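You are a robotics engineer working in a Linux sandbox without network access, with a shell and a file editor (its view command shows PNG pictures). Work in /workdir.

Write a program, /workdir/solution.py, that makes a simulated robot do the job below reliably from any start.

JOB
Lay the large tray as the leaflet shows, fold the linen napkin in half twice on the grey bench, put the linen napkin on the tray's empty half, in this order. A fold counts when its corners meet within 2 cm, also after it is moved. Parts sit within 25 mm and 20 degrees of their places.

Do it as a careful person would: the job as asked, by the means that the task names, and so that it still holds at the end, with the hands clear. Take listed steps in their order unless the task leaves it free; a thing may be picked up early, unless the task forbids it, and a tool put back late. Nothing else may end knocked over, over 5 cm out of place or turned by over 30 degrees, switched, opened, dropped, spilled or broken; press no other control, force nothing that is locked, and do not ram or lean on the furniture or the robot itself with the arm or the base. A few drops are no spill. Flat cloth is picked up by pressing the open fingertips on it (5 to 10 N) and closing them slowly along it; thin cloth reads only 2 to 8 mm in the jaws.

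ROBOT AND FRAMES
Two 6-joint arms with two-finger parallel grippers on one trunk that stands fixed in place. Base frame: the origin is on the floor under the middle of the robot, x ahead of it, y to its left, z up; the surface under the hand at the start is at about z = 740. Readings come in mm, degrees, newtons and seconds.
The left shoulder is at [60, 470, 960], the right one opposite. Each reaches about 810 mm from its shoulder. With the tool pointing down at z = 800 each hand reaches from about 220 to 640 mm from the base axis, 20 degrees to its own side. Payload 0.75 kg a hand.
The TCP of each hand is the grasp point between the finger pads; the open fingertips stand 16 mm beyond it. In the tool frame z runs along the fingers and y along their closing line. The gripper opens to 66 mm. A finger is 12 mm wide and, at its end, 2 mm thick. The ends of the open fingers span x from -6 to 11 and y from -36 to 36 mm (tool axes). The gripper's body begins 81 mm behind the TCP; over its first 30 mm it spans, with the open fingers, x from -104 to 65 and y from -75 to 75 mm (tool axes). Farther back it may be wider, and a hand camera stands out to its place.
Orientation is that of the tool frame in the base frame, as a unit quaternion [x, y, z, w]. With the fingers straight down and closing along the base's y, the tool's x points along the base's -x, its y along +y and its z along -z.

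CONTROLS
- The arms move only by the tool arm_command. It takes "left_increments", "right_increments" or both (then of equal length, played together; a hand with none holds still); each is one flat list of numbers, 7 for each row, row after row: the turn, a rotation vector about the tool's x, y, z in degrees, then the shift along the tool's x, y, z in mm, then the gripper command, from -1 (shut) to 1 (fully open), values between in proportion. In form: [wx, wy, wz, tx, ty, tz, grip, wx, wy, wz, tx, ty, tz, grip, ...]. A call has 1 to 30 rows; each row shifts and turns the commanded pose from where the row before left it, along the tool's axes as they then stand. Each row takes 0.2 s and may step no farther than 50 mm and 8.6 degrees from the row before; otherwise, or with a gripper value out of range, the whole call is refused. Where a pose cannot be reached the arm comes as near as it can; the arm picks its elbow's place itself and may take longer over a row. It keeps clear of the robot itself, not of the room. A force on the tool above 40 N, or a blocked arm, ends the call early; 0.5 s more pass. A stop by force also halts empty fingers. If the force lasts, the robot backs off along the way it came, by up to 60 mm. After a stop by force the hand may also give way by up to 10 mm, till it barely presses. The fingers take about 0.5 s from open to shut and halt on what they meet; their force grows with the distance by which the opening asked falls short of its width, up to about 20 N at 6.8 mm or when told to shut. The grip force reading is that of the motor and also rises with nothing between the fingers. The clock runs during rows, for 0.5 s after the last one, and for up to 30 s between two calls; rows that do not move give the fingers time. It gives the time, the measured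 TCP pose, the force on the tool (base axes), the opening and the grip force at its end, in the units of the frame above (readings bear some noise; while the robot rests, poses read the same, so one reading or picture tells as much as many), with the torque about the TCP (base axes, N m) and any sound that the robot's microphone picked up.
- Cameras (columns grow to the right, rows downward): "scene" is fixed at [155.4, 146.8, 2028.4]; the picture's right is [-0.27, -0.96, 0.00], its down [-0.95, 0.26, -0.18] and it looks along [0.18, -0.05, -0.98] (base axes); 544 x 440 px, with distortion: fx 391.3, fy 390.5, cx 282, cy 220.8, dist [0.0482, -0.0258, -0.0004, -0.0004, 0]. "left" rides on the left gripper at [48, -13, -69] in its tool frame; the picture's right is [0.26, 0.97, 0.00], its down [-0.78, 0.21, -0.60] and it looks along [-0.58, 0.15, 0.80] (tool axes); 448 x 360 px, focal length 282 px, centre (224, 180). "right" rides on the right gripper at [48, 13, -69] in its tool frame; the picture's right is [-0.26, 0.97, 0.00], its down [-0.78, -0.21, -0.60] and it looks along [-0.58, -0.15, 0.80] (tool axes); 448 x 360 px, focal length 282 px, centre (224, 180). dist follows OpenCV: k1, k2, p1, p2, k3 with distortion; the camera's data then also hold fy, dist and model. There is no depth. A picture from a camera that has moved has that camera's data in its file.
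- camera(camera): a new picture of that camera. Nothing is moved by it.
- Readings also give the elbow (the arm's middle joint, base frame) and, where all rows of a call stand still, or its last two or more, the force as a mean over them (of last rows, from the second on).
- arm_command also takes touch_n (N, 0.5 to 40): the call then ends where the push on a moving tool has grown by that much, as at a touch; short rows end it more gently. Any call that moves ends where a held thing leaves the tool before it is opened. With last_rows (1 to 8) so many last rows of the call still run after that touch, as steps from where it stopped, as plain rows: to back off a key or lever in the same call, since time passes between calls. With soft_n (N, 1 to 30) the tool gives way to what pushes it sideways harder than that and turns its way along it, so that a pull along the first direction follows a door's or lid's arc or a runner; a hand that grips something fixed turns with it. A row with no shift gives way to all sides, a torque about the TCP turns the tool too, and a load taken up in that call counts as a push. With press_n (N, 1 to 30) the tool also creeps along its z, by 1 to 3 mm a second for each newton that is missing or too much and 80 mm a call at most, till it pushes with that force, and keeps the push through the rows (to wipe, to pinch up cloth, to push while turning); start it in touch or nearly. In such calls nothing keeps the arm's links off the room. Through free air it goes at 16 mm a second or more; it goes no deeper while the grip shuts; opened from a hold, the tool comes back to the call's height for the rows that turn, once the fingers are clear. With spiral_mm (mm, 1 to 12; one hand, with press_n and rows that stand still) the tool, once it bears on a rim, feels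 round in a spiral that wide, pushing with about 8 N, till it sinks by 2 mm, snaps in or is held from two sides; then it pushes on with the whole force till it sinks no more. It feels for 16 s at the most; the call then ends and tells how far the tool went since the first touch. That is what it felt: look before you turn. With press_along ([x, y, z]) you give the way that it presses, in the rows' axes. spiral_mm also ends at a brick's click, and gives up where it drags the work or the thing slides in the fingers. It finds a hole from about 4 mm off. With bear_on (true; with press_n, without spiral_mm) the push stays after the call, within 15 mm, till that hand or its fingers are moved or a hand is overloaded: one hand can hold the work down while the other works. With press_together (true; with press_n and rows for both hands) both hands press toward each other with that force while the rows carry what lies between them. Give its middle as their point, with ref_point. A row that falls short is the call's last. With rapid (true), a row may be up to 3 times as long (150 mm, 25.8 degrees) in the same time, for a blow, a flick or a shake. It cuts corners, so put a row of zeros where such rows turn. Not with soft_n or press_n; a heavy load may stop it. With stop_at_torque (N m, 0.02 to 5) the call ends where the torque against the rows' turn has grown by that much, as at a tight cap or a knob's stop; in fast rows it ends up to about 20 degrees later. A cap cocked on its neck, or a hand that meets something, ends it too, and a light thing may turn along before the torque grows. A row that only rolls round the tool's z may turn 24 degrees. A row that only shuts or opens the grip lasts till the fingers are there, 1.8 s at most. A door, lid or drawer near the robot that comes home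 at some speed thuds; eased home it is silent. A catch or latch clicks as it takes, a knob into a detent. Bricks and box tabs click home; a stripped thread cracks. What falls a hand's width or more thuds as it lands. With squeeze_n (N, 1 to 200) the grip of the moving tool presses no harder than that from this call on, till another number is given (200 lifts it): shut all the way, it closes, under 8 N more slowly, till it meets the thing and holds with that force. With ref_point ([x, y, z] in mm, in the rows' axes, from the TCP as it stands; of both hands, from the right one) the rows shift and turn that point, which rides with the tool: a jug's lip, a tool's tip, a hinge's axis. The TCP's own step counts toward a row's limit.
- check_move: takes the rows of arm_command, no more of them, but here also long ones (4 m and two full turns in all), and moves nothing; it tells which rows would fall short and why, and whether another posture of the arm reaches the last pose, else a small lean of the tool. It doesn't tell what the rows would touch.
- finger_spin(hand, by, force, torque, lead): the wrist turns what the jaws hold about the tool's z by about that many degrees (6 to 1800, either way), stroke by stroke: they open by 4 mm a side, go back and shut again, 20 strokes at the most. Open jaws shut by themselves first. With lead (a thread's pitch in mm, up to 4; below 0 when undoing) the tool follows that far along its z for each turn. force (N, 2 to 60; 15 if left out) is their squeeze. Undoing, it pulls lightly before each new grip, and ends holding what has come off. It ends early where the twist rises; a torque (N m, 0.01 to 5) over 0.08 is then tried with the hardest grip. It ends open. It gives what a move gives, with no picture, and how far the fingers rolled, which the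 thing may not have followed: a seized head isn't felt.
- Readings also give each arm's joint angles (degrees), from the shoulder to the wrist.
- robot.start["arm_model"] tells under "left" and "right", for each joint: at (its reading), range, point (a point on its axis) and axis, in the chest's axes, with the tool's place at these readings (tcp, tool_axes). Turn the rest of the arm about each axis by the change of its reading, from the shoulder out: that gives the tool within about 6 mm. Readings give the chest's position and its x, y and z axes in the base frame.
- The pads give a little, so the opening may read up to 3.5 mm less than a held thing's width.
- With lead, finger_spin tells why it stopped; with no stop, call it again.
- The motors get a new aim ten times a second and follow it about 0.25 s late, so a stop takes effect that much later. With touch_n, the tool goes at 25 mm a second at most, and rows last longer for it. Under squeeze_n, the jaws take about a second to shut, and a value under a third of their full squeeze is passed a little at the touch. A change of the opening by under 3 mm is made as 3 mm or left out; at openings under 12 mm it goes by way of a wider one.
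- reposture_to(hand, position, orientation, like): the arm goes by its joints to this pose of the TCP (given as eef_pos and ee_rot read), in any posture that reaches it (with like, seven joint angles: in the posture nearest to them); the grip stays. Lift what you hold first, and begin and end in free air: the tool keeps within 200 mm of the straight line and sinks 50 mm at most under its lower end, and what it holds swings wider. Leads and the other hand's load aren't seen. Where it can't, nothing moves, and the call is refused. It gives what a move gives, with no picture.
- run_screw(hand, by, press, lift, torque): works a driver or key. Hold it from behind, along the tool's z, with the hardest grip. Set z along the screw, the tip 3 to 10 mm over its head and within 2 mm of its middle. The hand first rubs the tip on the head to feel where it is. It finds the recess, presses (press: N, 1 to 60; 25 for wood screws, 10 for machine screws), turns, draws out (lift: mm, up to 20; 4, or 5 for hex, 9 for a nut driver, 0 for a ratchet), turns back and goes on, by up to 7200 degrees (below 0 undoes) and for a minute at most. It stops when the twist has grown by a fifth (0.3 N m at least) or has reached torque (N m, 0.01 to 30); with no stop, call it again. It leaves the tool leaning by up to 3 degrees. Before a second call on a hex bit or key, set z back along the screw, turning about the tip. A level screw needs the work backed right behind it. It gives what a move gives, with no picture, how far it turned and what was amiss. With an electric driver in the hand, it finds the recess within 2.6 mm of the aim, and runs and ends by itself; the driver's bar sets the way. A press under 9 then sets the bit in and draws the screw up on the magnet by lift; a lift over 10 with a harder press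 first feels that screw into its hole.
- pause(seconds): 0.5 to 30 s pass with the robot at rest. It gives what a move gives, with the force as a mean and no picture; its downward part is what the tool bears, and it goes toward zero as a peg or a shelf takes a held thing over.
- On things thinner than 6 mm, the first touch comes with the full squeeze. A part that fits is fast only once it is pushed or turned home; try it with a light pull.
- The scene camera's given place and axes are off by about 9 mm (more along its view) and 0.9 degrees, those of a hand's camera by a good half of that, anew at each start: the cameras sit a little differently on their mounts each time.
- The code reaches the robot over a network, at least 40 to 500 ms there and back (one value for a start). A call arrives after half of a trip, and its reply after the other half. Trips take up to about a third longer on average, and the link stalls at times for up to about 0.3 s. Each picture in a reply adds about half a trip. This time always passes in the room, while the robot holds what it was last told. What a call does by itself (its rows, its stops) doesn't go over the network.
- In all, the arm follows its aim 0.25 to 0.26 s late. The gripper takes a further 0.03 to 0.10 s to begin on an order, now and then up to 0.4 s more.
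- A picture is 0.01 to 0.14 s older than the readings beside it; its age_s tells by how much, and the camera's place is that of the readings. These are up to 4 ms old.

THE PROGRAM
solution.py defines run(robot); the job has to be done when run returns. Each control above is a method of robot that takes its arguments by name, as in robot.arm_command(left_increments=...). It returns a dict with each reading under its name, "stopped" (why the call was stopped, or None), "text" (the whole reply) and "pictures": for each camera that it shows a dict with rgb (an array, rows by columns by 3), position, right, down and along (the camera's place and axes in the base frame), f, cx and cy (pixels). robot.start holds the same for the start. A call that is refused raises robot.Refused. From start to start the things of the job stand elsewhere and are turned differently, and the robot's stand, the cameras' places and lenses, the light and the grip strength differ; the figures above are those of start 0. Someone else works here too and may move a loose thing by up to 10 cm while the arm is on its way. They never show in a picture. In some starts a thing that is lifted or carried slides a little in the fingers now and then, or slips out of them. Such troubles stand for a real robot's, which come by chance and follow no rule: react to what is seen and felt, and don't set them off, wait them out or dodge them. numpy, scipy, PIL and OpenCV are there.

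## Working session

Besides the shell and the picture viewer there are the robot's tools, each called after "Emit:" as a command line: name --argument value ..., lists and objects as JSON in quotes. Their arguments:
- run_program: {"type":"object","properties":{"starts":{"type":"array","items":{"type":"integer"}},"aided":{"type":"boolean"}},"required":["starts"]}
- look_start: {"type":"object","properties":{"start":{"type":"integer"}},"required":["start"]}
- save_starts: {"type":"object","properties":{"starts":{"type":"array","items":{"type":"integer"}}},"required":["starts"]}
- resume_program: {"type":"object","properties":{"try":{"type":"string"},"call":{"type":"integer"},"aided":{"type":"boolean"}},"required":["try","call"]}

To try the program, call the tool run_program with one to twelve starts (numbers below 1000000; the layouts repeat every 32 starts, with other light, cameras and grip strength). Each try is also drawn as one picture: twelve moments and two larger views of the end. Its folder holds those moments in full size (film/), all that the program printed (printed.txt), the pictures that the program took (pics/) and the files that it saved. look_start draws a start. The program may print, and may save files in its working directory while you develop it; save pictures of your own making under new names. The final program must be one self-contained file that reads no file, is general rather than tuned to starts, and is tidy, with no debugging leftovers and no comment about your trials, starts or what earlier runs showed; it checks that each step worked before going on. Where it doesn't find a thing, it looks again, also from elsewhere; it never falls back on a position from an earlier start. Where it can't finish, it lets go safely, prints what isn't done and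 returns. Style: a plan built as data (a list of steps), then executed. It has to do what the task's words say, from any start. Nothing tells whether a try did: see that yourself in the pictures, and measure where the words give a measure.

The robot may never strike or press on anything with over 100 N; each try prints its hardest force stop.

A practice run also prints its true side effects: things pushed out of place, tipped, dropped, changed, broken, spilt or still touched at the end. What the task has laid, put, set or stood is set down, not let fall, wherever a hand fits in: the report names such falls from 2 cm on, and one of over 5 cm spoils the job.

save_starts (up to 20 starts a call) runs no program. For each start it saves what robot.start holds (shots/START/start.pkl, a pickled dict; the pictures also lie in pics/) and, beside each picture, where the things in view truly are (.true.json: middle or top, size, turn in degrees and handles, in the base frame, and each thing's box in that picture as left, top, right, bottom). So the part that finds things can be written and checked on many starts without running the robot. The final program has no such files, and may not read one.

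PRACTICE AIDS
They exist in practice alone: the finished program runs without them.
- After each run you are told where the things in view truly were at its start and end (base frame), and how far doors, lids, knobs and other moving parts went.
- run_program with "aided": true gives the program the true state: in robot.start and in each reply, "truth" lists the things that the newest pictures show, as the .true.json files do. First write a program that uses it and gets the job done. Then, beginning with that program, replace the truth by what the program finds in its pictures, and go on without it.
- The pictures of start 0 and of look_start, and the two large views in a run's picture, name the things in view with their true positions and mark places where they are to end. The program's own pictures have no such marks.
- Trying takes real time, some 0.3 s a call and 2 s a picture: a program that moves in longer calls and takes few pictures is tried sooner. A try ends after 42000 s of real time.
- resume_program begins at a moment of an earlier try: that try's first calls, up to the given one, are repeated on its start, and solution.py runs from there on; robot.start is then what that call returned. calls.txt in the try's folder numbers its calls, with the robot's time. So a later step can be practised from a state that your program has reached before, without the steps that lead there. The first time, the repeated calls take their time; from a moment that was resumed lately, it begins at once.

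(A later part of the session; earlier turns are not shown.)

```bash
cd /workdir && cat src/a_base.py
```

```text
import copy

import cv2
import numpy as np
from scipy import ndimage
from scipy.optimize import least_squares
from scipy.spatial.transform import Rotation

X, Y, Z = np.eye(3)
BENCH_Z = 740.0
NAPKIN_SIDE = 280.0
TIP = 16.0
FRICTION = np.array([0.15, 0.9, 0.42, 0.15, 0.2, 0.12])


class Trouble(Exception):
    """A step cannot go on as planned."""


def vec(*values):
    return np.array(values, float)


def unit(v):
    return v / np.linalg.norm(v, axis=-1, keepdims=True)


def spin(axis, degrees):
    """Rotation matrices about a unit axis; both may be arrays."""
    cross = np.cross(np.eye(3), axis[..., None, :])
    angle = np.radians(degrees)[..., None, None]
    return np.eye(3) + np.sin(angle) * cross + (1 - np.cos(angle)) * (cross @ cross)


def turn(rotation_vector):
    return Rotation.from_rotvec(np.radians(rotation_vector)).as_matrix()


def turn_of(matrix):
    return np.degrees(Rotation.from_matrix(matrix).as_rotvec())


def heading(v):
    return np.degrees(np.arctan2(v[..., 1], v[..., 0]))


def polar(degrees):
    a = np.radians(degrees)
    return np.stack([np.cos(a), np.sin(a), np.zeros_like(a)], -1)


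def wrap(degrees, period=360.0):
    return (degrees + period / 2) % period - period / 2


def at_height(point, z):
    return point * (X + Y) + Z * z


def gap(a, b):
    """Distance as seen from above."""
    return np.linalg.norm((a - b)[..., :2], axis=-1)


def tool(yaw, pitch=0.0, roll=0.0):
    """Fingers down, swung by pitch toward the heading yaw, then rolled about themselves."""
    return spin(Z, yaw) @ spin(Y, 180 - pitch) @ spin(Z, roll)


def row_count(start, end, step, swing):
    shift, angle = np.linalg.norm(end[0] - start[0]), np.linalg.norm(turn_of(start[1].T @ end[1]))
    return int(np.ceil(max(shift / step, angle / swing, 1)))


def between(start, end, count):
    """Evenly spaced poses after the start, up to the end."""
    whole = turn_of(start[1].T @ end[1])
    return [(start[0] + (end[0] - start[0]) * t, start[1] @ turn(whole * t)) for t in np.arange(1, count + 1) / count]


class View:
    """A picture together with its camera's lens and place."""

    def __init__(self, picture):
        self.rgb = np.asarray(picture["rgb"], np.float32)
        self.origin = np.array(picture["position"], float)
        u, _, vt = np.linalg.svd(np.column_stack([picture["right"], picture["down"], picture["along"]]))
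        self.axes = u @ vt
        self.lens = np.array([[picture["f"], 0, picture["cx"] - 0.5],
                              [0, picture.get("fy", picture["f"]), picture["cy"] - 0.5], [0, 0, 1.0]])
        self.distortion = np.array(picture.get("dist", np.zeros(5)), float)

    def placed(self, origin, axes):
        view = copy.copy(self)
        view.origin, view.axes = origin, axes
        return view

    def shifted(self, change):
        return self.placed(self.origin + change[:3], turn(change[3:6]) @ self.axes)

    def project(self, points):
        q = (points - self.origin) @ self.axes
        depth = np.maximum(q[..., 2], 1.0)
        x, y = q[..., 0] / depth, q[..., 1] / depth
        k1, k2, p1, p2, k3 = self.distortion
        r = np.minimum(x * x + y * y, 1.5)
        scale = 1 + r * (k1 + r * (k2 + r * k3))
        u = x * scale + 2 * p1 * x * y + p2 * (r + 2 * x * x)
        v = y * scale + 2 * p2 * x * y + p1 * (r + 2 * y * y)
        return np.stack([u, v], -1) * self.lens.diagonal()[:2] + self.lens[:2, 2]

    def rays(self, pixels):
        pixels = np.asarray(pixels, float)
        flat = cv2.undistortPoints(pixels.reshape(-1, 1, 2), self.lens, self.distortion).reshape(pixels.shape)
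        return np.concatenate([flat, np.ones(pixels.shape[:-1] + (1,))], -1) @ self.axes.T

    def onto(self, pixels, z):
        rays = self.rays(pixels)
        return self.origin + rays * ((z - self.origin[2]) / rays[..., 2:])


def sample(image, pixels):
    """The image's values at the pixels; NaN outside of it."""
    grid = np.clip(pixels, -9999, 9999).astype(np.float32).reshape(len(pixels), -1, 2)
    values = cv2.remap(np.ascontiguousarray(image, np.float32), grid, None, cv2.INTER_LINEAR, borderValue=(np.nan,) * 3)
    return values.reshape(pixels.shape[:-1] + image.shape[2:])


class Block:
    """An upright box with rounded corners that the hands keep away from."""

    def __init__(self, centre, yaw, size, top, radius=0.0):
        self.centre, self.axes, self.top, self.radius = centre, spin(Z, yaw), top, radius
        self.half = np.array(size) / 2 - radius

    def beside(self, points):
        """Distance as seen from above; below 0 inside."""
        out = np.abs(((points - self.centre) @ self.axes)[..., :2]) - self.half
        return np.linalg.norm(np.maximum(out, 0), axis=-1) + np.minimum(out.max(-1), 0) - self.radius

    def distance(self, points):
        return np.maximum(self.beside(points), points[..., 2] - self.top)


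PLATFORM = Block(vec(-115, 0, 0), 0, (600, 1300), 842)


def hull(position, axes, opening=66.0):
    """Points on the outside of a hand: both fingers first, then the body, the camera and the wrist."""
    fingers = [(x * (1 + back / 50), side * (opening / 2 + 3 + min(back / 2, 40)), TIP - back)
               for back in (0, 20, 45, 70) for x in (-6, 11) for side in (-1, 1)]
    rail = [(x, y, z) for x in (-30, 30) for y in (-75, -40, 0, 40, 75) for z in (-81, -115)]
    cameras = [(x, y, z) for x, front in ((65, -62), (-65, -81), (-104, -81)) for y in (-30, 0, 30) for z in (front, -140)]
    wrist = [(x, y, -200) for x in (-45, 45) for y in (-45, 45)]
    return position[..., None, :] + np.array(fingers + rail + cameras + wrist) @ np.swapaxes(axes, -1, -2)


def clearance(position, axes, blocks, opening=66.0):
    """How near a hand at these poses comes to the blocks, or its body to the bench."""
    points = hull(position, axes, opening)
    gaps = [block.distance(points).min(-1) for block in (PLATFORM, *blocks)]
    return np.min([points[..., 16:, 2].min(-1) - BENCH_Z, *gaps], axis=0)


class Arm:
    """One arm: its kinematics, its calibration, what it was told and what it reads."""

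    def __init__(self, name, start):
        self.name = name
        self.side = 1.0 if name == "left" else -1.0
        model = start["arm_model"][name]
        points = np.array(model["point"])
        self.shoulder = points[1] + start["chest position"]
        upper = points[3] - points[1]
        self.upper = np.linalg.norm(upper)
        self.forearm = np.linalg.norm(points[5] - points[3])
        self.hand = np.linalg.norm(model["tcp"] - points[5])
        self.bend = np.degrees(np.arctan2(upper @ np.cross(model["axis"][1], Z), upper[2])) - model["at"][1]
        self.limits = np.delete(model["range"], 2, axis=0)
        self.errors, self.lean = np.zeros(12), np.zeros(6)
        self.read(start)
        self.aim, self.grip = self.reading, 1.0
        camera = View(start["pictures"][name])
        self.mount = self.reading[1].T @ (camera.origin - self.reading[0]), self.reading[1].T @ camera.axes

    def read(self, reply):
        name = self.name
        self.reading = np.array(reply[name + "_eef_pos"], float), Rotation.from_quat(reply[name + "_ee_rot"]).as_matrix()
        self.angles = np.delete(reply[name + "_joint angles"], 2)
        self.width = reply[name + "_width"]
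        self.force = np.array(reply.get(name + "_mean force", reply[name + "_contact_force"]))

    def pose_at(self, q):
        """The tool's position and axes at these joint angles."""
        q = np.moveaxis(q, -1, 0)
        swing = spin(Z, -self.side * q[0])
        upper, forearm = swing @ spin(Y, q[1] + self.bend), swing @ spin(Y, q[1] + q[2])
        axes = forearm @ spin(Z, -self.side * q[3]) @ spin(Y, q[4]) @ spin(Z, -self.side * q[5])
        return self.shoulder + upper[..., 2] * self.upper + forearm[..., 2] * self.forearm + axes[..., 2] * self.hand, axes

    def joints(self, position, axes):
        """Joint angles for tool poses; too far away, those of the arm stretched out toward them."""
        wrist = position - self.hand * axes[..., 2] - self.shoulder
        span, swing = np.linalg.norm(wrist, axis=-1), heading(wrist)
        lean = np.degrees(np.arccos(wrist[..., 2] / span))

        def corner(near, far):
            return np.degrees(np.arccos(np.clip((near ** 2 + span ** 2 - far ** 2) / (2 * near * span), -1, 1)))
        up, fore = lean - corner(self.upper, self.forearm), lean + corner(self.forearm, self.upper)
        m = np.swapaxes(spin(Z, swing) @ spin(Y, fore), -1, -2) @ axes
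        pitch = np.degrees(np.arccos(np.clip(m[..., 2, 2], -1, 1)))
        roll = heading(m[..., 2, :] * vec(-1, 1, 0))
        return np.stack([-self.side * swing, up - self.bend, fore - up + self.bend,
                         -self.side * heading(m[..., 2]), pitch, -self.side * roll], -1)

    def slack(self, position, axes):
        """Degrees left to the nearest joint limit or singular posture at these poses; below 0 out of reach."""
        q = self.joints(position, axes) - self.errors[:6]
        singular = np.stack([(q[..., 2] - self.bend - 12) / 2, q[..., 4] - 8, 120 - abs(q[..., 3])], -1)
        return np.concatenate([q - self.limits[:, 0], self.limits[:, 1] - q, singular], -1).min(-1)

    def corrected(self, pose, q, offsets):
        """The pose to which the joint offsets move a pose that is read at the angles q."""
        p0, axes0 = self.pose_at(q)
        p1, axes1 = self.pose_at(q + offsets)
        return pose[0] + p1 - p0, axes1 @ axes0.T @ pose[1]

    @property
    def pose(self):
        """Where the tool really is."""
        return self.corrected(self.reading, self.angles, self.errors[:6])

    def aim_for(self, q):
        """The aim that brings the joints to rest at the readings q, against their friction."""
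        return self.pose_at(q + self.lean * FRICTION)

    def aims_along(self, poses):
        """The present aim, then those that take the tool through the poses."""
        aims, before = [self.aim], self.joints(*self.reading)
        for pose in poses:
            q = self.joints(*pose) - self.errors[:6]
            self.lean = np.clip(self.lean + wrap(q - before) / 0.15, -1, 1)
            aims.append(self.aim_for(q))
            before = q
        return aims

    def settle(self, depth=0.0):
        """Reckons the present aim from where the arm has come to rest, pressing down by depth."""
        position, axes = self.aim_for(self.joints(*self.reading))
        self.aim = position - Z * depth, axes

    def calibrated(self, view, q, errors):
        """The view of the hand's camera, put where it really was."""
        axes = view.axes @ self.mount[1].T
        position, axes = self.corrected((view.origin - axes @ self.mount[0], axes), q, errors[:6])
        view = view.placed(position + axes @ (self.mount[0] + errors[6:9]), axes @ turn(errors[9:12]) @ self.mount[1])
        view.tool = position, axes
        return view


class Rig:
    """Both arms and the cameras, driven in calibrated base coordinates."""

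    def __init__(self, robot):
        self.robot = robot
        self.left, self.right = Arm("left", robot.start), Arm("right", robot.start)
        self.arms = self.left, self.right
        self.scene_error = np.zeros(6)

    def other(self, arm):
        return self.left if arm is self.right else self.right

    def send(self, rows, **options):
        """Plays rows of (position, axes, grip) as the arms' aims; returns why it stopped, if it did."""
        for first in range(0, len(next(iter(rows.values()))), 30):
            increments = {}
            for arm, poses in rows.items():
                numbers = []
                for position, axes, grip in poses[first:first + 30]:
                    numbers += [*turn_of(arm.aim[1].T @ axes), *(arm.aim[1].T @ (position - arm.aim[0])), grip]
                    arm.aim, arm.grip = (position, axes), grip
                increments[arm.name + "_increments"] = [float(n) for n in numbers]
            self.reply = self.robot.arm_command(**increments, **options)
            for arm in self.arms:
                arm.read(self.reply)
            if self.reply["stopped"] or "press_n" in options:
                for arm in rows:
                    arm.settle(1.7 * options.get("press_n", 0))
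            if self.reply["stopped"]:
                return self.reply["stopped"]
        return None

    def follow(self, paths, step=30.0, swing=6.0, rest=1, touching=False, **options):
        """Moves the arms together through their lists of (position, axes), at most step mm and swing degrees a row."""
        poses = {arm: [arm.pose] for arm in paths}
        for k in range(len(next(iter(paths.values())))):
            legs = {arm: (poses[arm][-1], path[k]) for arm, path in paths.items()}
            count = max(row_count(*leg, step, swing) for leg in legs.values())
            for arm, leg in legs.items():
                poses[arm] += between(*leg, count)
        aims = {arm: arm.aims_along(poses[arm][1:]) for arm in paths}
        rows = {arm: [] for arm in paths}
        for k in range(1, len(next(iter(aims.values())))):
            count = max(row_count(aims[arm][k - 1], aims[arm][k], 48, 8.3) for arm in paths)
            for arm in paths:
                rows[arm] += [(*pose, arm.grip) for pose in between(aims[arm][k - 1], aims[arm][k], count)]
        stopped = self.send({arm: rows[arm] + rows[arm][-1:] * rest for arm in paths}, **options)
        if rest and not touching:
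            for arm in paths:
                arm.settle()
        return stopped

    def move(self, arm, position, axes=None, **options):
        return self.follow({arm: [(position, arm.pose[1] if axes is None else axes)]}, **options)

    def travel(self, goals, **options):
        """Takes the hands to these poses in straight lines, turning them the way that the wrists' joints allow."""
        t = np.linspace(0, 1, 9)[1:, None]
        paths = {}
        for arm, (position, axes) in goals.items():
            start, end = arm.joints(*arm.pose), arm.joints(position, axes)
            paths[arm] = list(zip(arm.pose[0] + (position - arm.pose[0]) * t, arm.pose_at(start + (end - start) * t)[1]))
        return self.follow(paths, **{"step": 45.0, "swing": 8.0, **options})

    def jaws(self, arms, *widths, rest=2, **options):
        """Takes the fingers through these openings in mm, one a row."""
        grips = [np.clip(width / 33.0 - 1, -1, 1) for width in (*widths, *widths[-1:] * rest)]
        return self.send({arm: [(*arm.aim, grip) for grip in grips] for arm in arms}, **options)

    def picture(self, name):
        return View(self.robot.camera(camera=name)["pictures"][name])

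    def look(self, arm=None):
        """A new calibrated view from a hand's camera, or from the scene camera."""
        if arm is None:
            return self.picture("scene").shifted(self.scene_error)
        return arm.calibrated(self.picture(arm.name), arm.angles, arm.errors)
```

```bash
cd /workdir && cat src/d_cloth.py src/y_dev.py exp.py
```

```text
def tip_pose(point, axes):
    """The tool pose that puts the fingertips' lowest corners on cloth lying at the point."""
    corner = np.clip(axes[..., 2, :1] * -60, -6, 6)
    return point - axes[..., 0] * corner - axes[..., 2] * (TIP + 1.5), axes


def ease(arm, position, axes, blocks, opening=66.0):
    """How comfortably a pose is reached, in degrees of slack or thirds of millimetres of spare room."""
    return np.minimum(arm.slack(position, axes), (clearance(position, axes, blocks, opening) - 8) / 3)


def bar_pose(arm, centre, angle, half, pitch, lean=0.0):
    """A hand's pose at its end of a line that both hands hold; the line runs from the right hand toward angle."""
    axes = spin(polar(angle), lean) @ tool(angle + 90 + 90 * arm.side, pitch)
    return tip_pose(centre + polar(angle) * half * arm.side, axes)


def pitches_for(half):
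    """The pitches at which a hand stays on its own side of the line's middle."""
    pitches = np.arange(-6.0, 49, 6)
    inward = hull(*tip_pose(np.zeros(3), tool(0, pitches)))[..., 0].max(-1)
    return pitches[inward < half - 8]


def pinch(rig, poses, opening, force=9.0, rock=None):
    """Presses the open fingertips on the cloth and closes them slowly along it."""
    arms = list(poses)
    for arm, (position, axes) in poses.items():
        arm.grip = opening / 33 - 1
        poses[arm] = position, spin(np.cross(Z, polar(heading(position - arm.shoulder))), PRESS_FLEX) @ axes
    for height, step in ((35, 20), (12, 8), (4, 5), (-3, 5)):
        rig.follow({arm: [(p + Z * height, axes)] for arm, (p, axes) in poses.items()}, step=step, touching=height < 0)
    down = np.mean([-axes[2] for _, axes in poses.values()], axis=0)
    rig.jaws(arms, *[opening] * 4, *np.arange(opening - 4, 12, -4), 0, press_n=force, press_along=[float(v) for v in unit(down)])
    for arm in arms:
        note("pinch", arm.name, "level", round(np.degrees(arm.pose[1][2, 1]) * np.sign(arm.pose[1][:, 1] @ (arm.pose[0] - arm.shoulder)), 2), "slide", arm.pose[0] - poses[arm][0], "w", arm.width, rig.reply["stopped"])
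    return [arm for arm in arms if arm.width > 0.8]


PRESS_FLEX = 1.7
HANG, RUN_OUT, SWEEP = 135.0, 150.0, 25.0


def best_pitch(arm, keys, half, blocks):
    """For each candidate, the pitch at which a hand takes all of its key poses best, and how well it does."""
    pitches = pitches_for(half)
    worst = np.min([ease(arm, *bar_pose(arm, centre[..., None, :], angle[..., None], half, pitches, lean[..., None]), blocks, 20)
                    for centre, angle, lean in keys], axis=0)
    return pitches[(np.minimum(worst, ENOUGH) - np.abs(pitches - 12) / 50).argmax(-1)], worst.max(-1)


ENOUGH = 5.0


def plan_lay(rig, centre, angle, half, blocks, front, prospect, HANG=135.0, RUN_OUT=150.0, SWEEP=25.0):
    """Where and how to lay down what hangs from both hands: the fold's middle, its heading, the lean and the pitches."""
    xs, ys, angles, leans = np.meshgrid(np.arange(300, 560, 20.0), np.arange(-200, 300, 25.0), angle + np.arange(-75, 76, 15),
                                        vec(-30, -20, 20, 30))
    ends, angles, leans = np.stack([xs, ys, np.full_like(xs, BENCH_Z)], -1).reshape(-1, 3), angles.ravel(), leans.ravel()
    ahead = polar(angles - 90 * np.sign(leans))
    area = np.stack([ends + ahead * forward + polar(angles) * side * (half + 20)
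                     for forward in np.linspace(-RUN_OUT, SWEEP, 4) for side in np.linspace(-1, 1, 7)], 1)
    free = np.min([area[..., 0] - front] + [block.beside(area) for block in blocks], axis=(0, 2)) > 10
    cost = np.abs(angles - angle) / 100 + gap(ends - ahead * 70, centre) / 300 + (30 - np.abs(leans)) / 8
    keys = [(ends - ahead * RUN_OUT + Z * HANG, angles, leans / 4), (ends + ahead * SWEEP + Z * 5, angles, leans)]
    for arm in rig.arms:
        free &= np.min([arm.slack(*bar_pose(arm, c[:, None], a[:, None], half, pitches_for(half), lean[:, None]))
                        for c, a, lean in keys], axis=0).max(-1) > 1
    index = np.flatnonzero(free)
    if not len(index):
        raise Trouble("there is no room to lay the napkin down")
    pitches, eases = zip(*[best_pitch(arm, [[k[index] for k in key] for key in keys], half, blocks) for arm in rig.arms])
    next_ease, next_cost = prospect(ends[index], angles[index], ahead[index])
    worst = np.min([*eases, next_ease], axis=0)
    best = np.argmax(np.minimum(worst, ENOUGH) - cost[index] - next_cost)
    note("plan", len(index), ends[index[best]], angles[index[best]], leans[index[best]], [p[best] for p in pitches], "ease", np.array([e[best] for e in (*eases, next_ease)]))
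    if worst[best] < 0:
        raise Trouble("the hands cannot lay the napkin down anywhere")
    return ends[index[best]], angles[index[best]], leans[index[best]], dict(zip(rig.arms, (p[best] for p in pitches)))


def tilted(arm, point, yaw, tilt):
    """Axes with the fingers down at this yaw, then swung by tilt away from the arm's shoulder."""
    return spin(np.cross(polar(heading(point - arm.shoulder)), Z), tilt) @ tool(yaw)


def slide_paths(rig, centre, spots, ends, rotation, blocks):
    """Poses for two fingertips that press on flat cloth at their spots, turn it and bring its middle to one of the ends."""
    t = np.linspace(0, 1, 7)[:, None, None, None]
    yaws, tilts = (v.ravel() for v in np.meshgrid(np.arange(0, 360, 30.0), vec(0, 12, 24, 36)))
    options = {}
    for arm, spot in spots.items():
        outward = (spin(Z, rotation * t[..., 0]) @ (spot - centre))
        points = centre + (ends[:, None] - centre) * t + outward
        positions, axes = tip_pose(points, tilted(arm, points, yaws + rotation * t[..., 0], tilts))
        room = ((hull(positions, axes, 0) - (points - outward)[..., None, :]) * unit(outward)[..., None, :]).sum(-1).min(-1)
        eases = np.minimum(ease(arm, positions, axes, blocks, 0), (room - 8) / 3).min(0)
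        q = arm.joints(positions, axes)
        eases[np.abs(np.diff(q, axis=0)).max((0, 3)) > 90] = -99
        best = np.argmax(np.minimum(eases, ENOUGH) - tilts / 30 - np.abs(q[0, ..., 5] - arm.angles[5]) / 200, -1)
        index = np.arange(len(ends))
        options[arm] = positions[:, index, best], axes[:, index, best], eases[index, best]
    return options


def slide(rig, paths, depth):
    for arm in paths:
        arm.grip = -1.0
    rig.travel({arm: (path[0][0] + Z * 70, path[0][1]) for arm, path in paths.items()})
    for height, step in ((12, 20), (-depth, 5)):
        rig.follow({arm: [(path[0][0] + Z * height, path[0][1])] for arm, path in paths.items()}, step=step, touching=height < 0)
    rig.follow({arm: [(p - Z * depth, r) for p, r in path] for arm, path in paths.items()}, step=12, touching=True)
    note("slid", [(arm.pose[0] - path[-1][0], arm.force) for arm, path in paths.items()], rig.reply["stopped"])
    rig.follow({arm: [(arm.pose[0] + Z * 70, arm.pose[1])] for arm in paths}, step=15)


import pickle, traceback
np.set_printoptions(precision=1, suppress=True, linewidth=220)
LOG = []; NOTES = []; TAG = ['']
def note(*a):
    NOTES.append(' '.join(str(round(x, 2)) if isinstance(x, float) else str(x) for x in a))
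def thing(truth, name):
    return next((t for t in truth or [] if t['name'] == name), None)
def _picture(self, name):
    r = self.robot.camera(camera=name); pic = r['pictures'][name]; self.truth = r.get('truth')
    LOG.append(dict(tag=TAG[0], cam=name, pic=pic, truth=self.truth, scene_error=self.scene_error.copy(), arms={a.name: copy.deepcopy(a.__dict__) for a in self.arms}))
    note('pic', len(LOG) - 1, name, TAG[0])
    return View(pic)
Rig.picture = _picture
def snap(rig, tag, *cams):
    TAG[0] = tag
    for c in cams: rig.picture(c)
    TAG[0] = ''
def show(rig, tag, *arms):
    for a in arms:
        note(f"{tag} {a.name[0]} t={rig.reply['time_s']} pos {a.pose[0]} lag {a.aim[0] - a.reading[0]} {turn_of(a.aim[1] @ a.reading[1].T)} F {a.force} w {a.width} g {rig.reply[a.name + '_finger_force']} stop {rig.reply['stopped']}")
def dev(main):
    def run(robot):
        try: main(robot)
        except Exception: NOTES.append(traceback.format_exc()); print('CRASH', traceback.format_exc()[-300:])
        pickle.dump(LOG, open('log.pkl', 'wb')); open('notes.txt', 'w').write('\n'.join(NOTES) + '\n')
    return run
def key(robot): return str(np.round(robot.start['pictures']['scene']['position'][:2]).astype(int).tolist())
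CAL = __CAL__
def setup(robot, fresh=False):
    rig = Rig(robot); k = key(robot)
    if 'x' in CAL.get(k, {}) and not fresh:
        x = np.array(CAL[k]['x']); rig.left.errors, rig.right.errors, rig.scene_error = x[:12], x[12:24], x[24:30]
        rig.truth = robot.start.get('truth'); rig.start_no = CAL[k]['start']
    else:
        calibrate(rig, thing(robot.start['truth'], 'linen napkin')['centre'][:2], 40); rig.start_no = CAL.get(k, {}).get('start', -1)
        note('CAL', k, [round(float(v), 3) for v in np.r_[rig.left.errors, rig.right.errors, rig.scene_error]])
    return rig
def cloth(rig, tag=''):
    t = thing(rig.truth, 'linen napkin')
    if t:
        c = np.array(t['own_corners']); note('  napkin', tag, c.astype(int).tolist(), t['top_z'], t['lies_open'], np.array(t['corners'])[:, :2].astype(int).tolist()); return c
STATE = __STATE__
def resumed(robot):
    import base64
    s = pickle.loads(base64.b64decode(STATE)); rig = Rig.__new__(Rig); rig.robot = robot
    for n in ('left', 'right'):
        a = Arm.__new__(Arm); a.__dict__.update(s['arms'][n]); setattr(rig, n, a); a.settle()
    rig.arms = rig.left, rig.right; rig.scene_error = s['scene_error']; rig.truth = s['truth']; rig.start_no = -1
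    return rig
def grip_pose(point, yaw, pitch, out=X, bias=0., ahead=X, lean=0.):
    """bias lowers the finger on the side `out`; lean lets the body lead toward `ahead`"""
    return tip_pose(point, spin(np.cross(Z, ahead), lean) @ spin(np.cross(Z, out), bias) @ tool(yaw, pitch))
def choose(a, yaw, p, d, blocks, leans=(0,), like=4):
    ps, ls = (v.ravel() for v in np.meshgrid(np.arange(-8., 47, 4), vec(*leans))); e = ease(a, *grip_pose(p, yaw, ps, ahead=d, lean=ls), blocks, 30)
    k = np.argmax(np.minimum(e, 2 if len(leans) > 1 else 9) - np.abs(ps - like) / 50 + ls / 100); note('pitch', a.name, ps[k], ls[k], e[k])
    if e[k] < 0: raise Trouble('reach')
    return ps[k], ls[k]
@dev
def run(robot):
    rig = setup(robot); n = rig.start_no
    v = [0, 1, 32, 33, 64, 65, 96, 97, 128, 129, 161, 193].index(n)
    rig.travel({a: (vec(400, a.side * 250, 960), tool(-a.side * 60)) for a in rig.arms})
    tray, front, blocks = scene_blocks(rig); c = cloth(rig); blocks[2] = Block(blocks[2].centre, 0, (110, 110), 803, 55)
    diag, size = v % 2 == (v // 6), (v // 2) % 3
    s = [18, 26, 34][size] if diag else [14, 22, 30][size]
    for far in (False, True):
        d = unit(at_height(c[0] + c[1] - c[2] - c[3], 0))
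        if not far and c[0][0] < 280: continue
        ids = {rig.left: 3 if far else 0, rig.right: 2 if far else 1}
        d = unit(at_height(c[0] + c[1] - c[2] - c[3], 0)) if not far else d
        modes = {rig.left: [None, 0, 1.5, 3][(v // 6 * 2 + far) % 4], rig.right: [None, 0, 1.5, 3][(v // 6 * 2 + far + 2) % 4]}
        spec = {}; 
        for a in rig.arms:
            side = np.cross(d, Z) * a.side; e = -d if far else d; corner = at_height(c[ids[a]], 740)
            out = unit(e + side) if diag else e; yaw = heading(-side) + (45 * a.side * (1 if far else -1) if diag else 0)
            w = max(s + 8, 26); inner = s if modes[a] is not None else w + (7 if diag else 4)
            p = corner - out * (inner - w / 2) - (0 if diag else side * 8)
            q = p + d * (280 - s) if far else p + d * 10
            P = choose(a, yaw, p, d, blocks)[0]; spec[a] = p, yaw, P, out, modes[a] or 0, side, inner, choose(a, yaw, q + d * s + Z * 4, d, blocks, range(-20, 26, 5) if far else (0,), P)
        rig.travel({a: grip_pose(k[0] + Z * 70, *k[1:3]) for a, k in spec.items()})
        held = pinch(rig, {a: grip_pose(*k[:5]) for a, k in spec.items()}, w); snap(rig, 'far' if far else 'near', 'left', 'right')
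        tips = {a: at_height(a.pose[0] + a.pose[1][:, 2] * 16 + a.pose[1][:, 0] * np.clip(a.pose[1][2, 0] * -60, -6, 6), 740) for a in rig.arms}
        def go(keys, **o): rig.follow({a: [grip_pose(f(a), spec[a][1], spec[a][2] + (spec[a][7][0] - spec[a][2]) * l / 25, ahead=d, lean=spec[a][7][1] * l / 25) for f, l in keys] for a in rig.arms}, **o)
        go([(lambda a: tips[a] + Z * 25 + d * 10 + spec[a][5] * 2, 0)], step=10); snap(rig, 'up', 'left', 'right'); c = cloth(rig)
        for a in rig.arms:
            r = c[ids[a]] - a.pose[0] - a.pose[1][:, 2] * 16; note('REL', 'diag' if diag else 'along', 's', spec[a][6], 'w', w, 'mode', modes[a], a.name[0], 'far' * far, '->', a.width, np.array([r @ spec[a][3], r @ np.cross(Z, spec[a][3]) * a.side, r[2]]).round().astype(int))
        if not far:
            go([(lambda a: tips[a] + Z * 4 + d * 14 + spec[a][5] * 2, 0)], step=10); rig.jaws(rig.arms, 30); go([(lambda a: tips[a] + Z * 80 + d * 14, 0)], step=15)
            c0 = at_height(c.mean(0), 740); a0 = wrap(heading(d) - 90); goal = vec(402, -35, 740); at = lambda a, c, an: bar_pose(a, c + polar(an + 90) * 70, an, 100, 16)
            slide(rig, {a: [at(a, c0, a0), at(a, goal, 90.)] for a in rig.arms}, 8)
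            c = view(rig, 'slid', goal); d = -X; continue
        if min(a.width for a in rig.arms) < 0.8: return
        end = {a: tips[a] + d * ((c[3 - ids[a]] - tips[a]) @ d - s / 2) + spec[a][5] * 2 for a in rig.arms}
        at = lambda t, z: lambda a: tips[a] + (end[a] - tips[a]) * t + Z * z + spec[a][5] * 2 * (1 - t)
        go([(at(.3, 70), 5), (at(.5, 95), 10), (at(.7, 70), 18), (at(.9, 28), 25), (at(1, 6), 25)], step=16); snap(rig, 'laid', 'left', 'right'); c1 = cloth(rig)
        rig.jaws(rig.arms, 14); go([(lambda a: end[a] + d * (s + 4) + Z * 4, 25), (lambda a: end[a] + d * (s + 4) + Z * 80, 12)], step=10)
        c2 = view(rig, 'end', (end[rig.left] + end[rig.right]) / 2 - d * 60)
        for a in rig.arms: note('REL laid', a.name[0], *[np.array([r @ d, r @ spec[a][5], r[2]]).round().astype(int) for r in (c1[ids[a]] - end[a], c2[ids[a]] - end[a], c2[3 - ids[a]] - end[a])])
```

```bash
cd /workdir && cat lib2.py src/b_see.py src/c_cal.py
```

```text
A = np.array
def outline(rig): return np.array(thing(rig.truth, 'linen napkin')['corners'])
def view(rig, tag, c):
    rig.left.grip = rig.right.grip = 1
    rig.travel({a: viewpoint(a, at_height(c, 740) + Y * a.side * 30, 280, heading(c - a.shoulder), 5) for a in rig.arms}, rest=2); snap(rig, tag, 'left', 'right')
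    return cloth(rig, tag)
def solo(a, c, ahead, pitch, lean):
    """lean > 0: the body leads toward the heading `ahead`; the fingers swing toward +x"""
    yaw = wrap(ahead + 90, 180)
    return tip_pose(c, spin(polar(ahead + 90), lean) @ tool(yaw, pitch))
def best_solo(a, keys, blocks):
    ps = np.arange(0., 43, 6); e = np.min([ease(a, *solo(a, c, h, ps, l), blocks, 30) for c, h, l in keys], 0)
    k = np.argmax(np.minimum(e, 4) - np.abs(ps - 12) / 50); note('solo', a.name, ps[k], e[k]); return ps[k]
def fold(rig, tag, c0, a0, half, opening, blocks, c1, taut=1, dp=0, lean=-30, force=9, loose=14):
    ridge = opening / 2 + 6; hang = 140 - ridge + 16; run_out = hang + 15; sweep = ridge + 5; a1 = 90.
    d = polar(a1 - 90 * np.sign(lean)); top = c1 - d * run_out + Z * hang
    keys = [(c0, A(a0), A(0.)), (top, A(a1), A(lean / 4)), (c1 + d * sweep, A(a1), A(1. * lean))]
    P = {a: best_pitch(a, keys, half, blocks) for a in rig.arms}
    note(tag, 'pitches', A(list(P.values())).ravel())
    if min(p[1] for p in P.values()) < 0: raise Trouble('pinch')
    rig.travel({a: bar_pose(a, c0 + Z * 90, a0, max(half + 30, 130), P[a][0]) for a in rig.arms})
    held = pinch(rig, {a: bar_pose(a, c0, a0, half, P[a][0]) for a in rig.arms}, opening, force)
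    snap(rig, tag + 'shut', 'left', 'right'); cloth(rig, 'pinched')
    if len(held) < 2:
        rig.jaws(rig.arms, *np.arange(14, opening + 6, 4)); rig.follow({a: [bar_pose(a, c0 + Z * 40, a0, half, P[a][0])] for a in rig.arms}, step=10)
        snap(rig, tag + 'undone', 'left', 'right'); c = cloth(rig, 'undone'); note('REL undone', np.linalg.norm(c - np.roll(c, 1, 0), axis=1))
        c0 = at_height(c.mean(0), 740); held = pinch(rig, {a: bar_pose(a, c0, a0, half, P[a][0]) for a in rig.arms}, opening + 8, force); snap(rig, tag + 'reshut', 'left', 'right')
        if len(held) < 2: raise Trouble('missed twice')
    def at(c, angle, l, t): return {a: bar_pose(a, c, angle, half + taut, P[a][0] + dp * t, l) for a in rig.arms}
    def go(keys, **o): return rig.follow({a: [k[a] for k in keys] for a in rig.arms}, **o)
    go([at(c0 + Z * 25, a0, 0, 0)], step=10)
    if min(a.width for a in rig.arms) < 0.8: raise Trouble('lost %s' % [a.width for a in rig.arms])
    ts = np.linspace(0, 1, 5)[1:]
    go([at(c0 + Z * 25 + (top - c0 - Z * 25) * t, a0 + (a1 - a0) * t, lean / 4 * t, t) for t in ts], step=18, rest=3)
    snap(rig, tag + 'hang', 'right'); note('span', gap(*[a.pose[0] + a.pose[1][:, 2] * 16 for a in rig.arms]), [a.width for a in rig.arms], rig.reply['stopped']); cloth(rig, 'hang')
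    go([at(top + d * 35 - Z * 20, a1, lean / 3, 1), at(c1 - d * 8 + Z * 10, a1, lean, 1), at(c1 + Z * 5, a1, lean, 1)], step=14)
    snap(rig, tag + 'laid', 'right'); cloth(rig, 'laid')
    rig.jaws(rig.arms, loose); go([at(c1 + d * sweep + Z * 5, a1, lean, 1), at(c1 + d * sweep + Z * 80, a1, lean / 2, 1)], step=10)
    return view(rig, tag + 'end', c1 - d * 50), d, a1
def strip_line(rig, c, in_spine, in_free):
    o = outline(rig); centre = at_height(o.mean(0), 741)
    e = np.roll(o, -1, 0) - o; angle = wrap(heading(e[np.argmax(np.linalg.norm(e, axis=1))]), 180); d = polar(angle - 90)
    spine = np.sort((o - centre) @ d)[2:].mean(); free = np.sort((c - centre) @ d)[2:].mean(); along_ = polar(angle); centre = centre + along_ * ((c.mean(0) - centre) @ along_)
    P, Q = centre + d * (spine - in_spine), centre + d * (free + in_free)
    return (P + Q) / 2, heading(Q - P), gap(P, Q) / 2
def spread(c): return round(np.linalg.norm(c[:, None] - c, axis=2).max())
B1 = [Block(vec(440, -415, 0), 0, (266, 381), 756, 70), Block(vec(337, 254, 0), 0, (153, 153), 761, 76), Block(vec(594, 213, 0), 0, (140, 140), 803, 70)]
def scene_blocks(rig):
    snap(rig, 'start', 'scene'); T = rig.truth
    tray = A(thing(T, 'large wooden tray')['centre']); front = tray[0] - 190
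    return tray, front, [Block(tray, 0, (266, 381), 756, 70), Block(A(thing(T, 'green saucer')['centre']), 0, (153, 153), 761, 76), Block(A(thing(T, 'green cup')['centre']), 0, (140, 140), 803, 70)]
def mism(c, d):
    o = np.argsort(c @ np.cross(Z, d)); return (c[o[0]] - c[o[1]])[:2], (c[o[2]] - c[o[3]])[:2]
def rel(rig, tag, c, origin, d):
    n = np.cross(Z, d); order = np.argsort(rig.order)
    note(tag, 'spread', spread(c), 'back', ((origin - c) @ d)[order].round().astype(int), 'side', ((c - origin) @ n)[order].round().astype(int), 'down', (origin - c)[order, 2].round().astype(int), thing(rig.truth, 'linen napkin')['lies_open'], [a.width for a in rig.arms])


def grid(centre, reach, cell, z):
    xs, ys = (np.arange(-r, r + cell / 2, cell) + c for c, r in zip(centre[:2], np.broadcast_to(reach, 2)))
    return np.stack([*np.meshgrid(xs, ys, indexing="ij"), np.full((len(xs), len(ys)), z)], -1)


def bench_grey(view):
    """The colour that the bare bench has in this view."""
    seen = sample(view.rgb, view.project(grid((560, 0), (300, 500), 8.0, BENCH_Z))).reshape(-1, 3)
    seen = seen[np.isfinite(seen[:, 0])]
    seen = seen[(seen.max(1) < 1.45 * seen.min(1)) & (seen.min(1) > 55)]
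    return np.percentile(seen, 35, axis=0)


def square(centre, yaw, side=NAPKIN_SIDE):
    return centre + polar(yaw + vec(45, 135, 225, 315)) * side / np.sqrt(2)


def match(evidence, points, outline, yaws, ring=20.0):
    """Place and turn at which the evidence best fills an outline and leaves a ring around it empty."""
    cell = points[1, 0, 0] - points[0, 0, 0]
    half = int((np.linalg.norm(outline[:, :2], axis=1).max() + ring) / cell) + 2
    best = -np.inf, None, None
    for yaw in yaws:
        inside = np.zeros((2 * half + 1,) * 2, np.uint8)
        cv2.fillPoly(inside, [np.int32(((outline @ turn(Z * yaw).T)[:, 1::-1] / cell + half) * 16)], 1, shift=4)
        around = (ndimage.distance_transform_edt(1 - inside) * cell <= ring) & (inside == 0)
        kernel = (inside / inside.sum() - around / around.sum()) / 2
        score = cv2.filter2D(evidence.astype(np.float32), -1, kernel.astype(np.float32), borderType=cv2.BORDER_CONSTANT)
        index = np.unravel_index(score.argmax(), score.shape)
        if score[index] > best[0]:
            best = score[index], points[index], yaw
    return best


def along(corners, count):
    """Points on the sides of a polygon, and the directions that lead out of it there."""
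    ends = np.roll(corners, -1, axis=0)
    t = np.linspace(0.04, 0.96, count)[:, None, None]
    points = (corners * (1 - t) + ends * t).transpose(1, 0, 2).reshape(-1, 3)
    return points, np.repeat(unit(ends - corners), count, axis=0)


def find_edges(view, image, points, tangents, reach, least):
    """Looks across a counter-clockwise outline for where the image falls off most steeply toward the outside."""
    pixels = view.project(points)
    ahead = unit(view.project(points + tangents) - pixels + 1e-9)
    normals = np.stack([-ahead[:, 1], ahead[:, 0]], 1)
    offsets = np.arange(-reach - 1, reach + 1.01, 0.25)
    profile = sample(image, pixels[:, None] + offsets[:, None] * normals[:, None])
    fall = np.nan_to_num(profile[:, :-8] - profile[:, 8:])
    peak = fall.argmax(1)
    good = (fall.max(1) > least) & (peak > 0) & (peak < fall.shape[1] - 1)
    return pixels + offsets[4:-4][peak, None] * normals, normals, good


def whiteness(view, stripe=11):
    """Brightness relative to the bench; NaN where the dark robot hides the view."""
    level = cv2.GaussianBlur((view.rgb / bench_grey(view)).mean(2), (0, 0), 0.7)
    level = cv2.morphologyEx(level, cv2.MORPH_CLOSE, cv2.getStructuringElement(cv2.MORPH_ELLIPSE, (stripe, stripe)))
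    level[ndimage.binary_dilation(level < 0.55, iterations=2)] = np.nan
    return level


def napkin_edges(view, centre=(480, 0), reach=(330, 560)):
    """Finds the napkin lying open. Returns its middle, its turn and its edges in the picture, or None."""
    level = whiteness(view)
    points = grid(centre, np.add(reach, 220), 5.0, BENCH_Z)
    evidence = np.nan_to_num(np.clip((sample(level, view.project(points)) - 1.22) / 0.12, -1, 1))
    score, middle, yaw = match(evidence, points, square(np.zeros(3), 0), range(-45, 45, 3))
    if score < 0.4:
        return None
    outline, tangents = along(square(middle, yaw), 30)
    change = np.zeros(6)
    pixel = view.lens[0, 0] / np.linalg.norm(view.origin - middle)
    for reach in (max(4, 22 * pixel), max(3, 8 * pixel), 2):
        edges, normals, good = find_edges(view.shifted(change), np.minimum(level, 1.5), outline, tangents, reach, 0.1)

        def misfit(x):
            return np.r_[((view.shifted(x).project(outline) - edges) * normals).sum(1)[good], x[:3] / 30, x[3:] / 4]
        change = least_squares(misfit, change, loss="soft_l1", f_scale=0.4).x
    good &= np.abs(((view.shifted(change).project(outline) - edges) * normals).sum(1)) < 1
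    if np.sort(good.reshape(4, -1).sum(1))[1] < 6 or good.sum() < 45:
        return None
    return dict(middle=middle, yaw=yaw, edges=edges, normals=normals, good=good, score=score)


def park_pose(arm):
    return vec(300, arm.shoulder[1], 1040), tool(0)


def viewpoint(arm, target, distance, yaw, pitch, roll=0.0, row=-0.15):
    """A pose from which the hand's camera has the target in the open part of its picture."""
    toward = heading(target - arm.shoulder)
    for lean in range(0, 50, 5):
        axes = turn(-np.cross(Z, polar(toward)) * lean) @ tool(yaw, pitch, roll)
        sight = axes @ unit(arm.mount[1] @ vec(0, row, 1))
        position = target - sight * distance - axes @ arm.mount[0]
        if arm.slack(position, axes) > 6:
            return position, axes
    return None


def fit_calibration(rig, sightings, middle, yaw):
    """Joint offsets, camera mounts and the scene camera's place, from pictures of the napkin lying still."""
    spread = np.r_[np.tile([0.7, 0.3, 0.3, 2.5, 1.5, 3, 5, 5, 5, 0.4, 0.4, 0.4], 2), 6, 6, 10, 0.6, 0.6, 0.6]

    def misfits(x):
        result = []
        for arm, view, q, found in sightings:
            if arm is None:
                view = view.shifted(x[24:30])
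            else:
                view = arm.calibrated(view, q, x[:12] if arm is rig.left else x[12:24])
            quarter = round((found["yaw"] - yaw) / 90) * 90
            outline = along(square(middle + vec(x[30], x[31], 0.5), yaw + x[32] + quarter), 30)[0]
            result.append(((view.project(outline) - found["edges"]) * found["normals"]).sum(1)[found["good"]])
        return result

    x = least_squares(lambda x: np.concatenate([*misfits(x), x[:30] / spread]), np.zeros(33), loss="soft_l1").x
    return x, [np.sqrt(np.mean(m ** 2)) for m in misfits(x)]


def calibrate(rig, hint=(480, 0), reach=(330, 560)):
    rig.follow({arm: [park_pose(arm)] for arm in rig.arms})
    scene = rig.picture("scene")
    found = napkin_edges(scene, hint, reach)
    middle, yaw = found["middle"], found["yaw"]
    sightings = [(None, scene, None, found)]
    for arm in rig.arms:
        toward = heading(middle - arm.shoulder)
        for swing, pitch, roll in ((0, 28, 0), (60, 0, 0), (0, 0, 0), (-60, 0, 0)):
            pose = viewpoint(arm, middle, 400, toward + swing * arm.side, pitch, roll)
            if pose is None:
                continue
            rig.move(arm, *pose, rest=4)
            view = rig.picture(arm.name)
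            found = napkin_edges(view, middle, 60)
            if found:
                sightings.append((arm, view, arm.angles, found))
        rig.move(arm, *park_pose(arm))
    x, misfit = fit_calibration(rig, sightings, middle, yaw)
    rig.left.errors, rig.right.errors, rig.scene_error = x[:12], x[12:24], x[24:30]
    note("calibration", x, np.round(misfit, 2).tolist())
    return middle + vec(x[30], x[31], 0), yaw + x[32]
```

```bash
cd /workdir && cat dry.py fake.py vw.py dv.py lay.py; ls runs | tail -20
```

```text
import sys,os
from fake import *
for n in sys.argv[1:]:
    G={'__name__':'sol'}; exec(compile(open('solution.py').read(),'solution.py','exec'),G)
    f=Fake(int(n),G); os.chdir('tmp'); G['run'](f); os.chdir('..')
    print(n,'t',round(f.t),'calls',f.calls,' | '.join(x[:300] for x in G['NOTES'] if x.startswith(('pitch','Trace','plan','solo'))))
"""Offline dry run of solution.py's motion with a kinematic stand-in (pictures and truth stay those of the start)."""
import pickle,sys,numpy as np,json,glob
from scipy.spatial.transform import Rotation as R
import os
def truth(n):
    T={}
    for f in sorted(glob.glob('/workdir/shots/*/**/*.true.json',recursive=True)):
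        if int(f.split('/')[3])%32==n%32:
            j=json.load(open(f))
            for t in (j if isinstance(j,list) else j['things']): T.setdefault(t['name'],t)
    return T
class Fake:
    class Refused(Exception): pass
    def __init__(s,n,G):
        s.start=pickle.load(open(f'shots/{n}/start.pkl','rb')); s.start['truth']=list(truth(n).values()); s.G=G; s.t=0; s.calls=0; s.told=set()
        s.arms={k:G['Arm'](k,s.start) for k in ('left','right')}; s.p={k:a.reading for k,a in s.arms.items()}; s.grip={k:1 for k in s.arms}
    def reply(s):
        r=dict(stopped=None,time_s=s.t,text='')
        for k,a in s.arms.items():
            q=a.joints(*s.p[k]); r.update({k+'_eef_pos':s.p[k][0],k+'_ee_rot':R.from_matrix(s.p[k][1]).as_quat(),k+'_joint angles':np.insert(q,2,0),k+'_width':max(1.6,(s.grip[k]+1)*33),k+'_contact_force':[0,0,0],k+'_finger_force':0})
        return r
    def arm_command(s,**kw):
        s.calls+=1
        for k,a in s.arms.items():
            rows=np.reshape(kw.get(k+'_increments',[]),(-1,7))
            for r in rows:
                assert np.linalg.norm(r[:3])<=8.6 and np.linalg.norm(r[3:6])<=50,r
                p,m=s.p[k]; q0=a.joints(p,m); s.p[k]=p+m@r[3:6],m@R.from_rotvec(np.radians(r[:3])).as_matrix(); s.grip[k]=r[6]
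                sl=a.slack(*s.p[k]); dq=np.abs(a.joints(*s.p[k])-q0).max()
                if (sl<-1 or dq>40) and s.calls not in s.told: s.told.add(s.calls); print('call',s.calls,k,'slack %.1f dq %.0f'%(sl,dq),np.round(s.p[k][0]))
        s.t+=0.5+0.2*max(len(kw.get(k+'_increments',[]))//7 for k in s.arms)
        return s.reply()
    def camera(s,camera): return dict(pictures={camera:s.start['pictures'][camera]},truth=s.start['truth'])
# vw.py run|- starts|- cols scale sel...   sel: index, a:b, tag or tag/cam-letter
from dv import *
run,starts,cols,sc,*sel=sys.argv[1:]; ims=[]
for s,L in logs(None if run=='-' else run):
    if starts!='-' and s not in starts.split(','): continue
    idx=[]
    for q in sel or [':']:
        if ':' in q: a,b=q.split(':'); idx+=list(range(len(L)))[int(a) if a else None:int(b) if b else None]
        elif q.lstrip('-').isdigit(): idx.append(int(q)%len(L))
        else:
            t,c=(q.split('/')+[''])[:2]; idx+=[i for i,l in enumerate(L) if l['tag'].startswith(t) and l['cam'].startswith(c)]
    ims+=[tile(L[i],float(sc),f'{s}:{i}') for i in sorted(set(idx))]
sheet(ims,int(cols),'tmp/a.png')
import glob,sys,time
src=''.join(open(f).read() for f in sorted(glob.glob('src/[a-y]_*.py')))
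src=src.replace('__CAL__','{}').replace('__STATE__','None')
exec(compile(src,'solution_src','exec'))
open('tmp/solution_src.py','w').write(src)
from sheet import sheet
def load(run): return pickle.load(open(sorted(glob.glob(f'runs/{run}*'))[0]+'/log.pkl','rb'))
def arm_of(l,name=None):
    a=Arm.__new__(Arm); a.__dict__.update(l['arms'][name or l['cam']]); return a
def view_of(l):
    v=View(l['pic'])
    if l['cam']=='scene': return v.shifted(l['scene_error'])
    a=arm_of(l); return a.calibrated(v,a.angles,a.errors)
def canvas(v,sc=1):
    return cv2.resize(v.rgb[...,::-1].astype(np.uint8),None,fx=sc,fy=sc,interpolation=cv2.INTER_CUBIC)
def dots(im,px,col=(0,0,255),sc=1,r=1):
    for p in np.reshape(px,(-1,2)):
        if np.all(np.abs(p)<3000): cv2.circle(im,tuple(np.int32(((p+.5)*sc-.5)*16)),int(r*16),col,-1,cv2.LINE_AA,4)
def last(n=None):
    n=n or sorted(glob.glob('runs/*/log.pkl'))[-1].split('/')[1][:3]
    return sorted(glob.glob(f'runs/{n}*'),key=lambda r:int(r.split('start')[1].split('_')[0]))
def logs(n=None): return [(r.split('start')[1],pickle.load(open(r+'/log.pkl','rb'))) for r in last(n) if glob.glob(r+'/log.pkl')]
def tile(l,sc,label=''):
    im=l['pic']['rgb'][...,::-1].copy()
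    im=cv2.rotate(im,cv2.ROTATE_180) if l['cam']!='scene' else cv2.resize(im,(448,360),interpolation=cv2.INTER_AREA)
    im=cv2.resize(im,None,fx=sc,fy=sc,interpolation=cv2.INTER_AREA if sc<1 else cv2.INTER_CUBIC)
    cv2.putText(im,f"{label} {l['cam'][0]} {l['tag']}",(4,14),0,0.45,(0,255,255),1,cv2.LINE_AA); return im
import json,glob,pickle,numpy as np
def truth(s):
    T=json.load(open(glob.glob(f'shots/{s}/**/*scene*.true.json',recursive=True)[0]))
    T=T if isinstance(T,list) else T.get('things',T)
    return {t['name']:t for t in T}
if __name__=='__main__':
  for s in range(16):
    d=truth(s)
    f=lambda n:(str([int(v) for v in (d[n].get('centre') or d[n].get('top'))[:2]])+' %d'%d[n].get('yaw',0)).ljust(17) if n in d else '-'.ljust(17)
    print(str(s).ljust(2),*[f(n) for n in ('large wooden tray','linen napkin','green saucer','green cup','sugar holder','leaflet')])
  d=pickle.load(open('shots/0/start.pkl','rb')); print(d['arm_model']['left']['range'],d['arm_model']['right']['range']); print(d.keys())
022_start33
022_start37
022_start43
022_start5
022_start64
022_start65
022_start96
022_start97
023_start0
023_start1
023_start128
023_start129
023_start161
023_start193
023_start32
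023_start33
023_start64
023_start65
023_start96
023_start97
```

```bash
cd /workdir && python3 lay.py; python3 vw.py 023 161 3 0.8 far up laid end
```

```text
0  [390, -415] -90   [400, -50] 0      [326, 265] -85    [639, 252] 117    [566, -303] -78   [737, -483] -98  
1  [440, -415] -90   [450, -50] 0      [337, 254] -117   [594, 213] 32     [635, -357] -95   [806, -377] -96  
2  -                 [450, 50] 0       [366, 304] -102   [646, 289] 149    -                 -                
3  [390, -165] -90   [343, 234] 0      [417, 437] 99     [656, 191] 133    [572, -59] -113   [756, -176] -99  
4  [440, -465] -90   [481, -106] 0     [359, 208] -117   [550, 223] -72    -                 -                
5  [390, -365] -90   [400, 0] 0        [366, 334] 16     [634, 200] 46     [581, -113] -66   -                
6  [440, -465] -90   [450, -100] 0     [328, 146] 71     [638, 180] -68    [625, -276] -76   -                
7  [440, -515] -90   [450, -150] 0     [338, 184] -86    [524, 92] -37     [629, -354] -80   -                
8  [440, -415] -90   [450, -50] 0      [335, 175] 176    [521, 274] 164    [624, -261] -106  [813, -317] -84  
9  -                 [442, 42] 0       [356, 323] -86    [665, 180] -74    -                 -                
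10 [390, -415] -90   [381, -53] 0      [368, 233] -86    [552, 271] 130    [582, -230] -88   [732, -438] -92  
11 [390, -365] -90   [386, 16] 0       [400, 396] -84    [582, 274] -81    [566, -218] -94   [733, -239] -95  
12 [440, -465] -90   [489, -82] 0      [342, 178] -6     [560, 204] -85    [632, -337] -81   [818, -313] -98  
13 [440, -465] -90   [466, -80] 0      [348, 207] -160   [559, 192] -155   [652, -294] -103  [811, -412] -85  
14 [390, -415] -90   [375, -53] 0      [417, 218] -5     [601, 197] 30     [579, -360] -71   -                
15 -                 [450, 50] 0       [418, 281] 174    [701, 187] 86     -                 -                
[[-175.0, 175.0], [-104.0, 70.0], [0.0, 0.0], [2.0, 178.0], [-175.0, 175.0], [-105.0, 126.0], [-175.0, 175.0]] [[-175.0, 175.0], [-104.0, 70.0], [0.0, 0.0], [2.0, 178.0], [-175.0, 175.0], [-105.0, 126.0], [-175.0, 175.0]]
dict_keys(['stopped', 'text', 'time_s', 'left_eef_pos', 'left_ee_rot', 'left_contact_force', 'left_torque', 'left_width', 'left_finger_force', 'left_joint angles', 'left_elbow', 'right_eef_pos', 'right_ee_rot', 'right_contact_force', 'right_torque', 'right_width', 'right_finger_force', 'right_joint angles', 'right_elbow', 'chest position', 'chest axes', 'pictures', 'arm_model'])
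```

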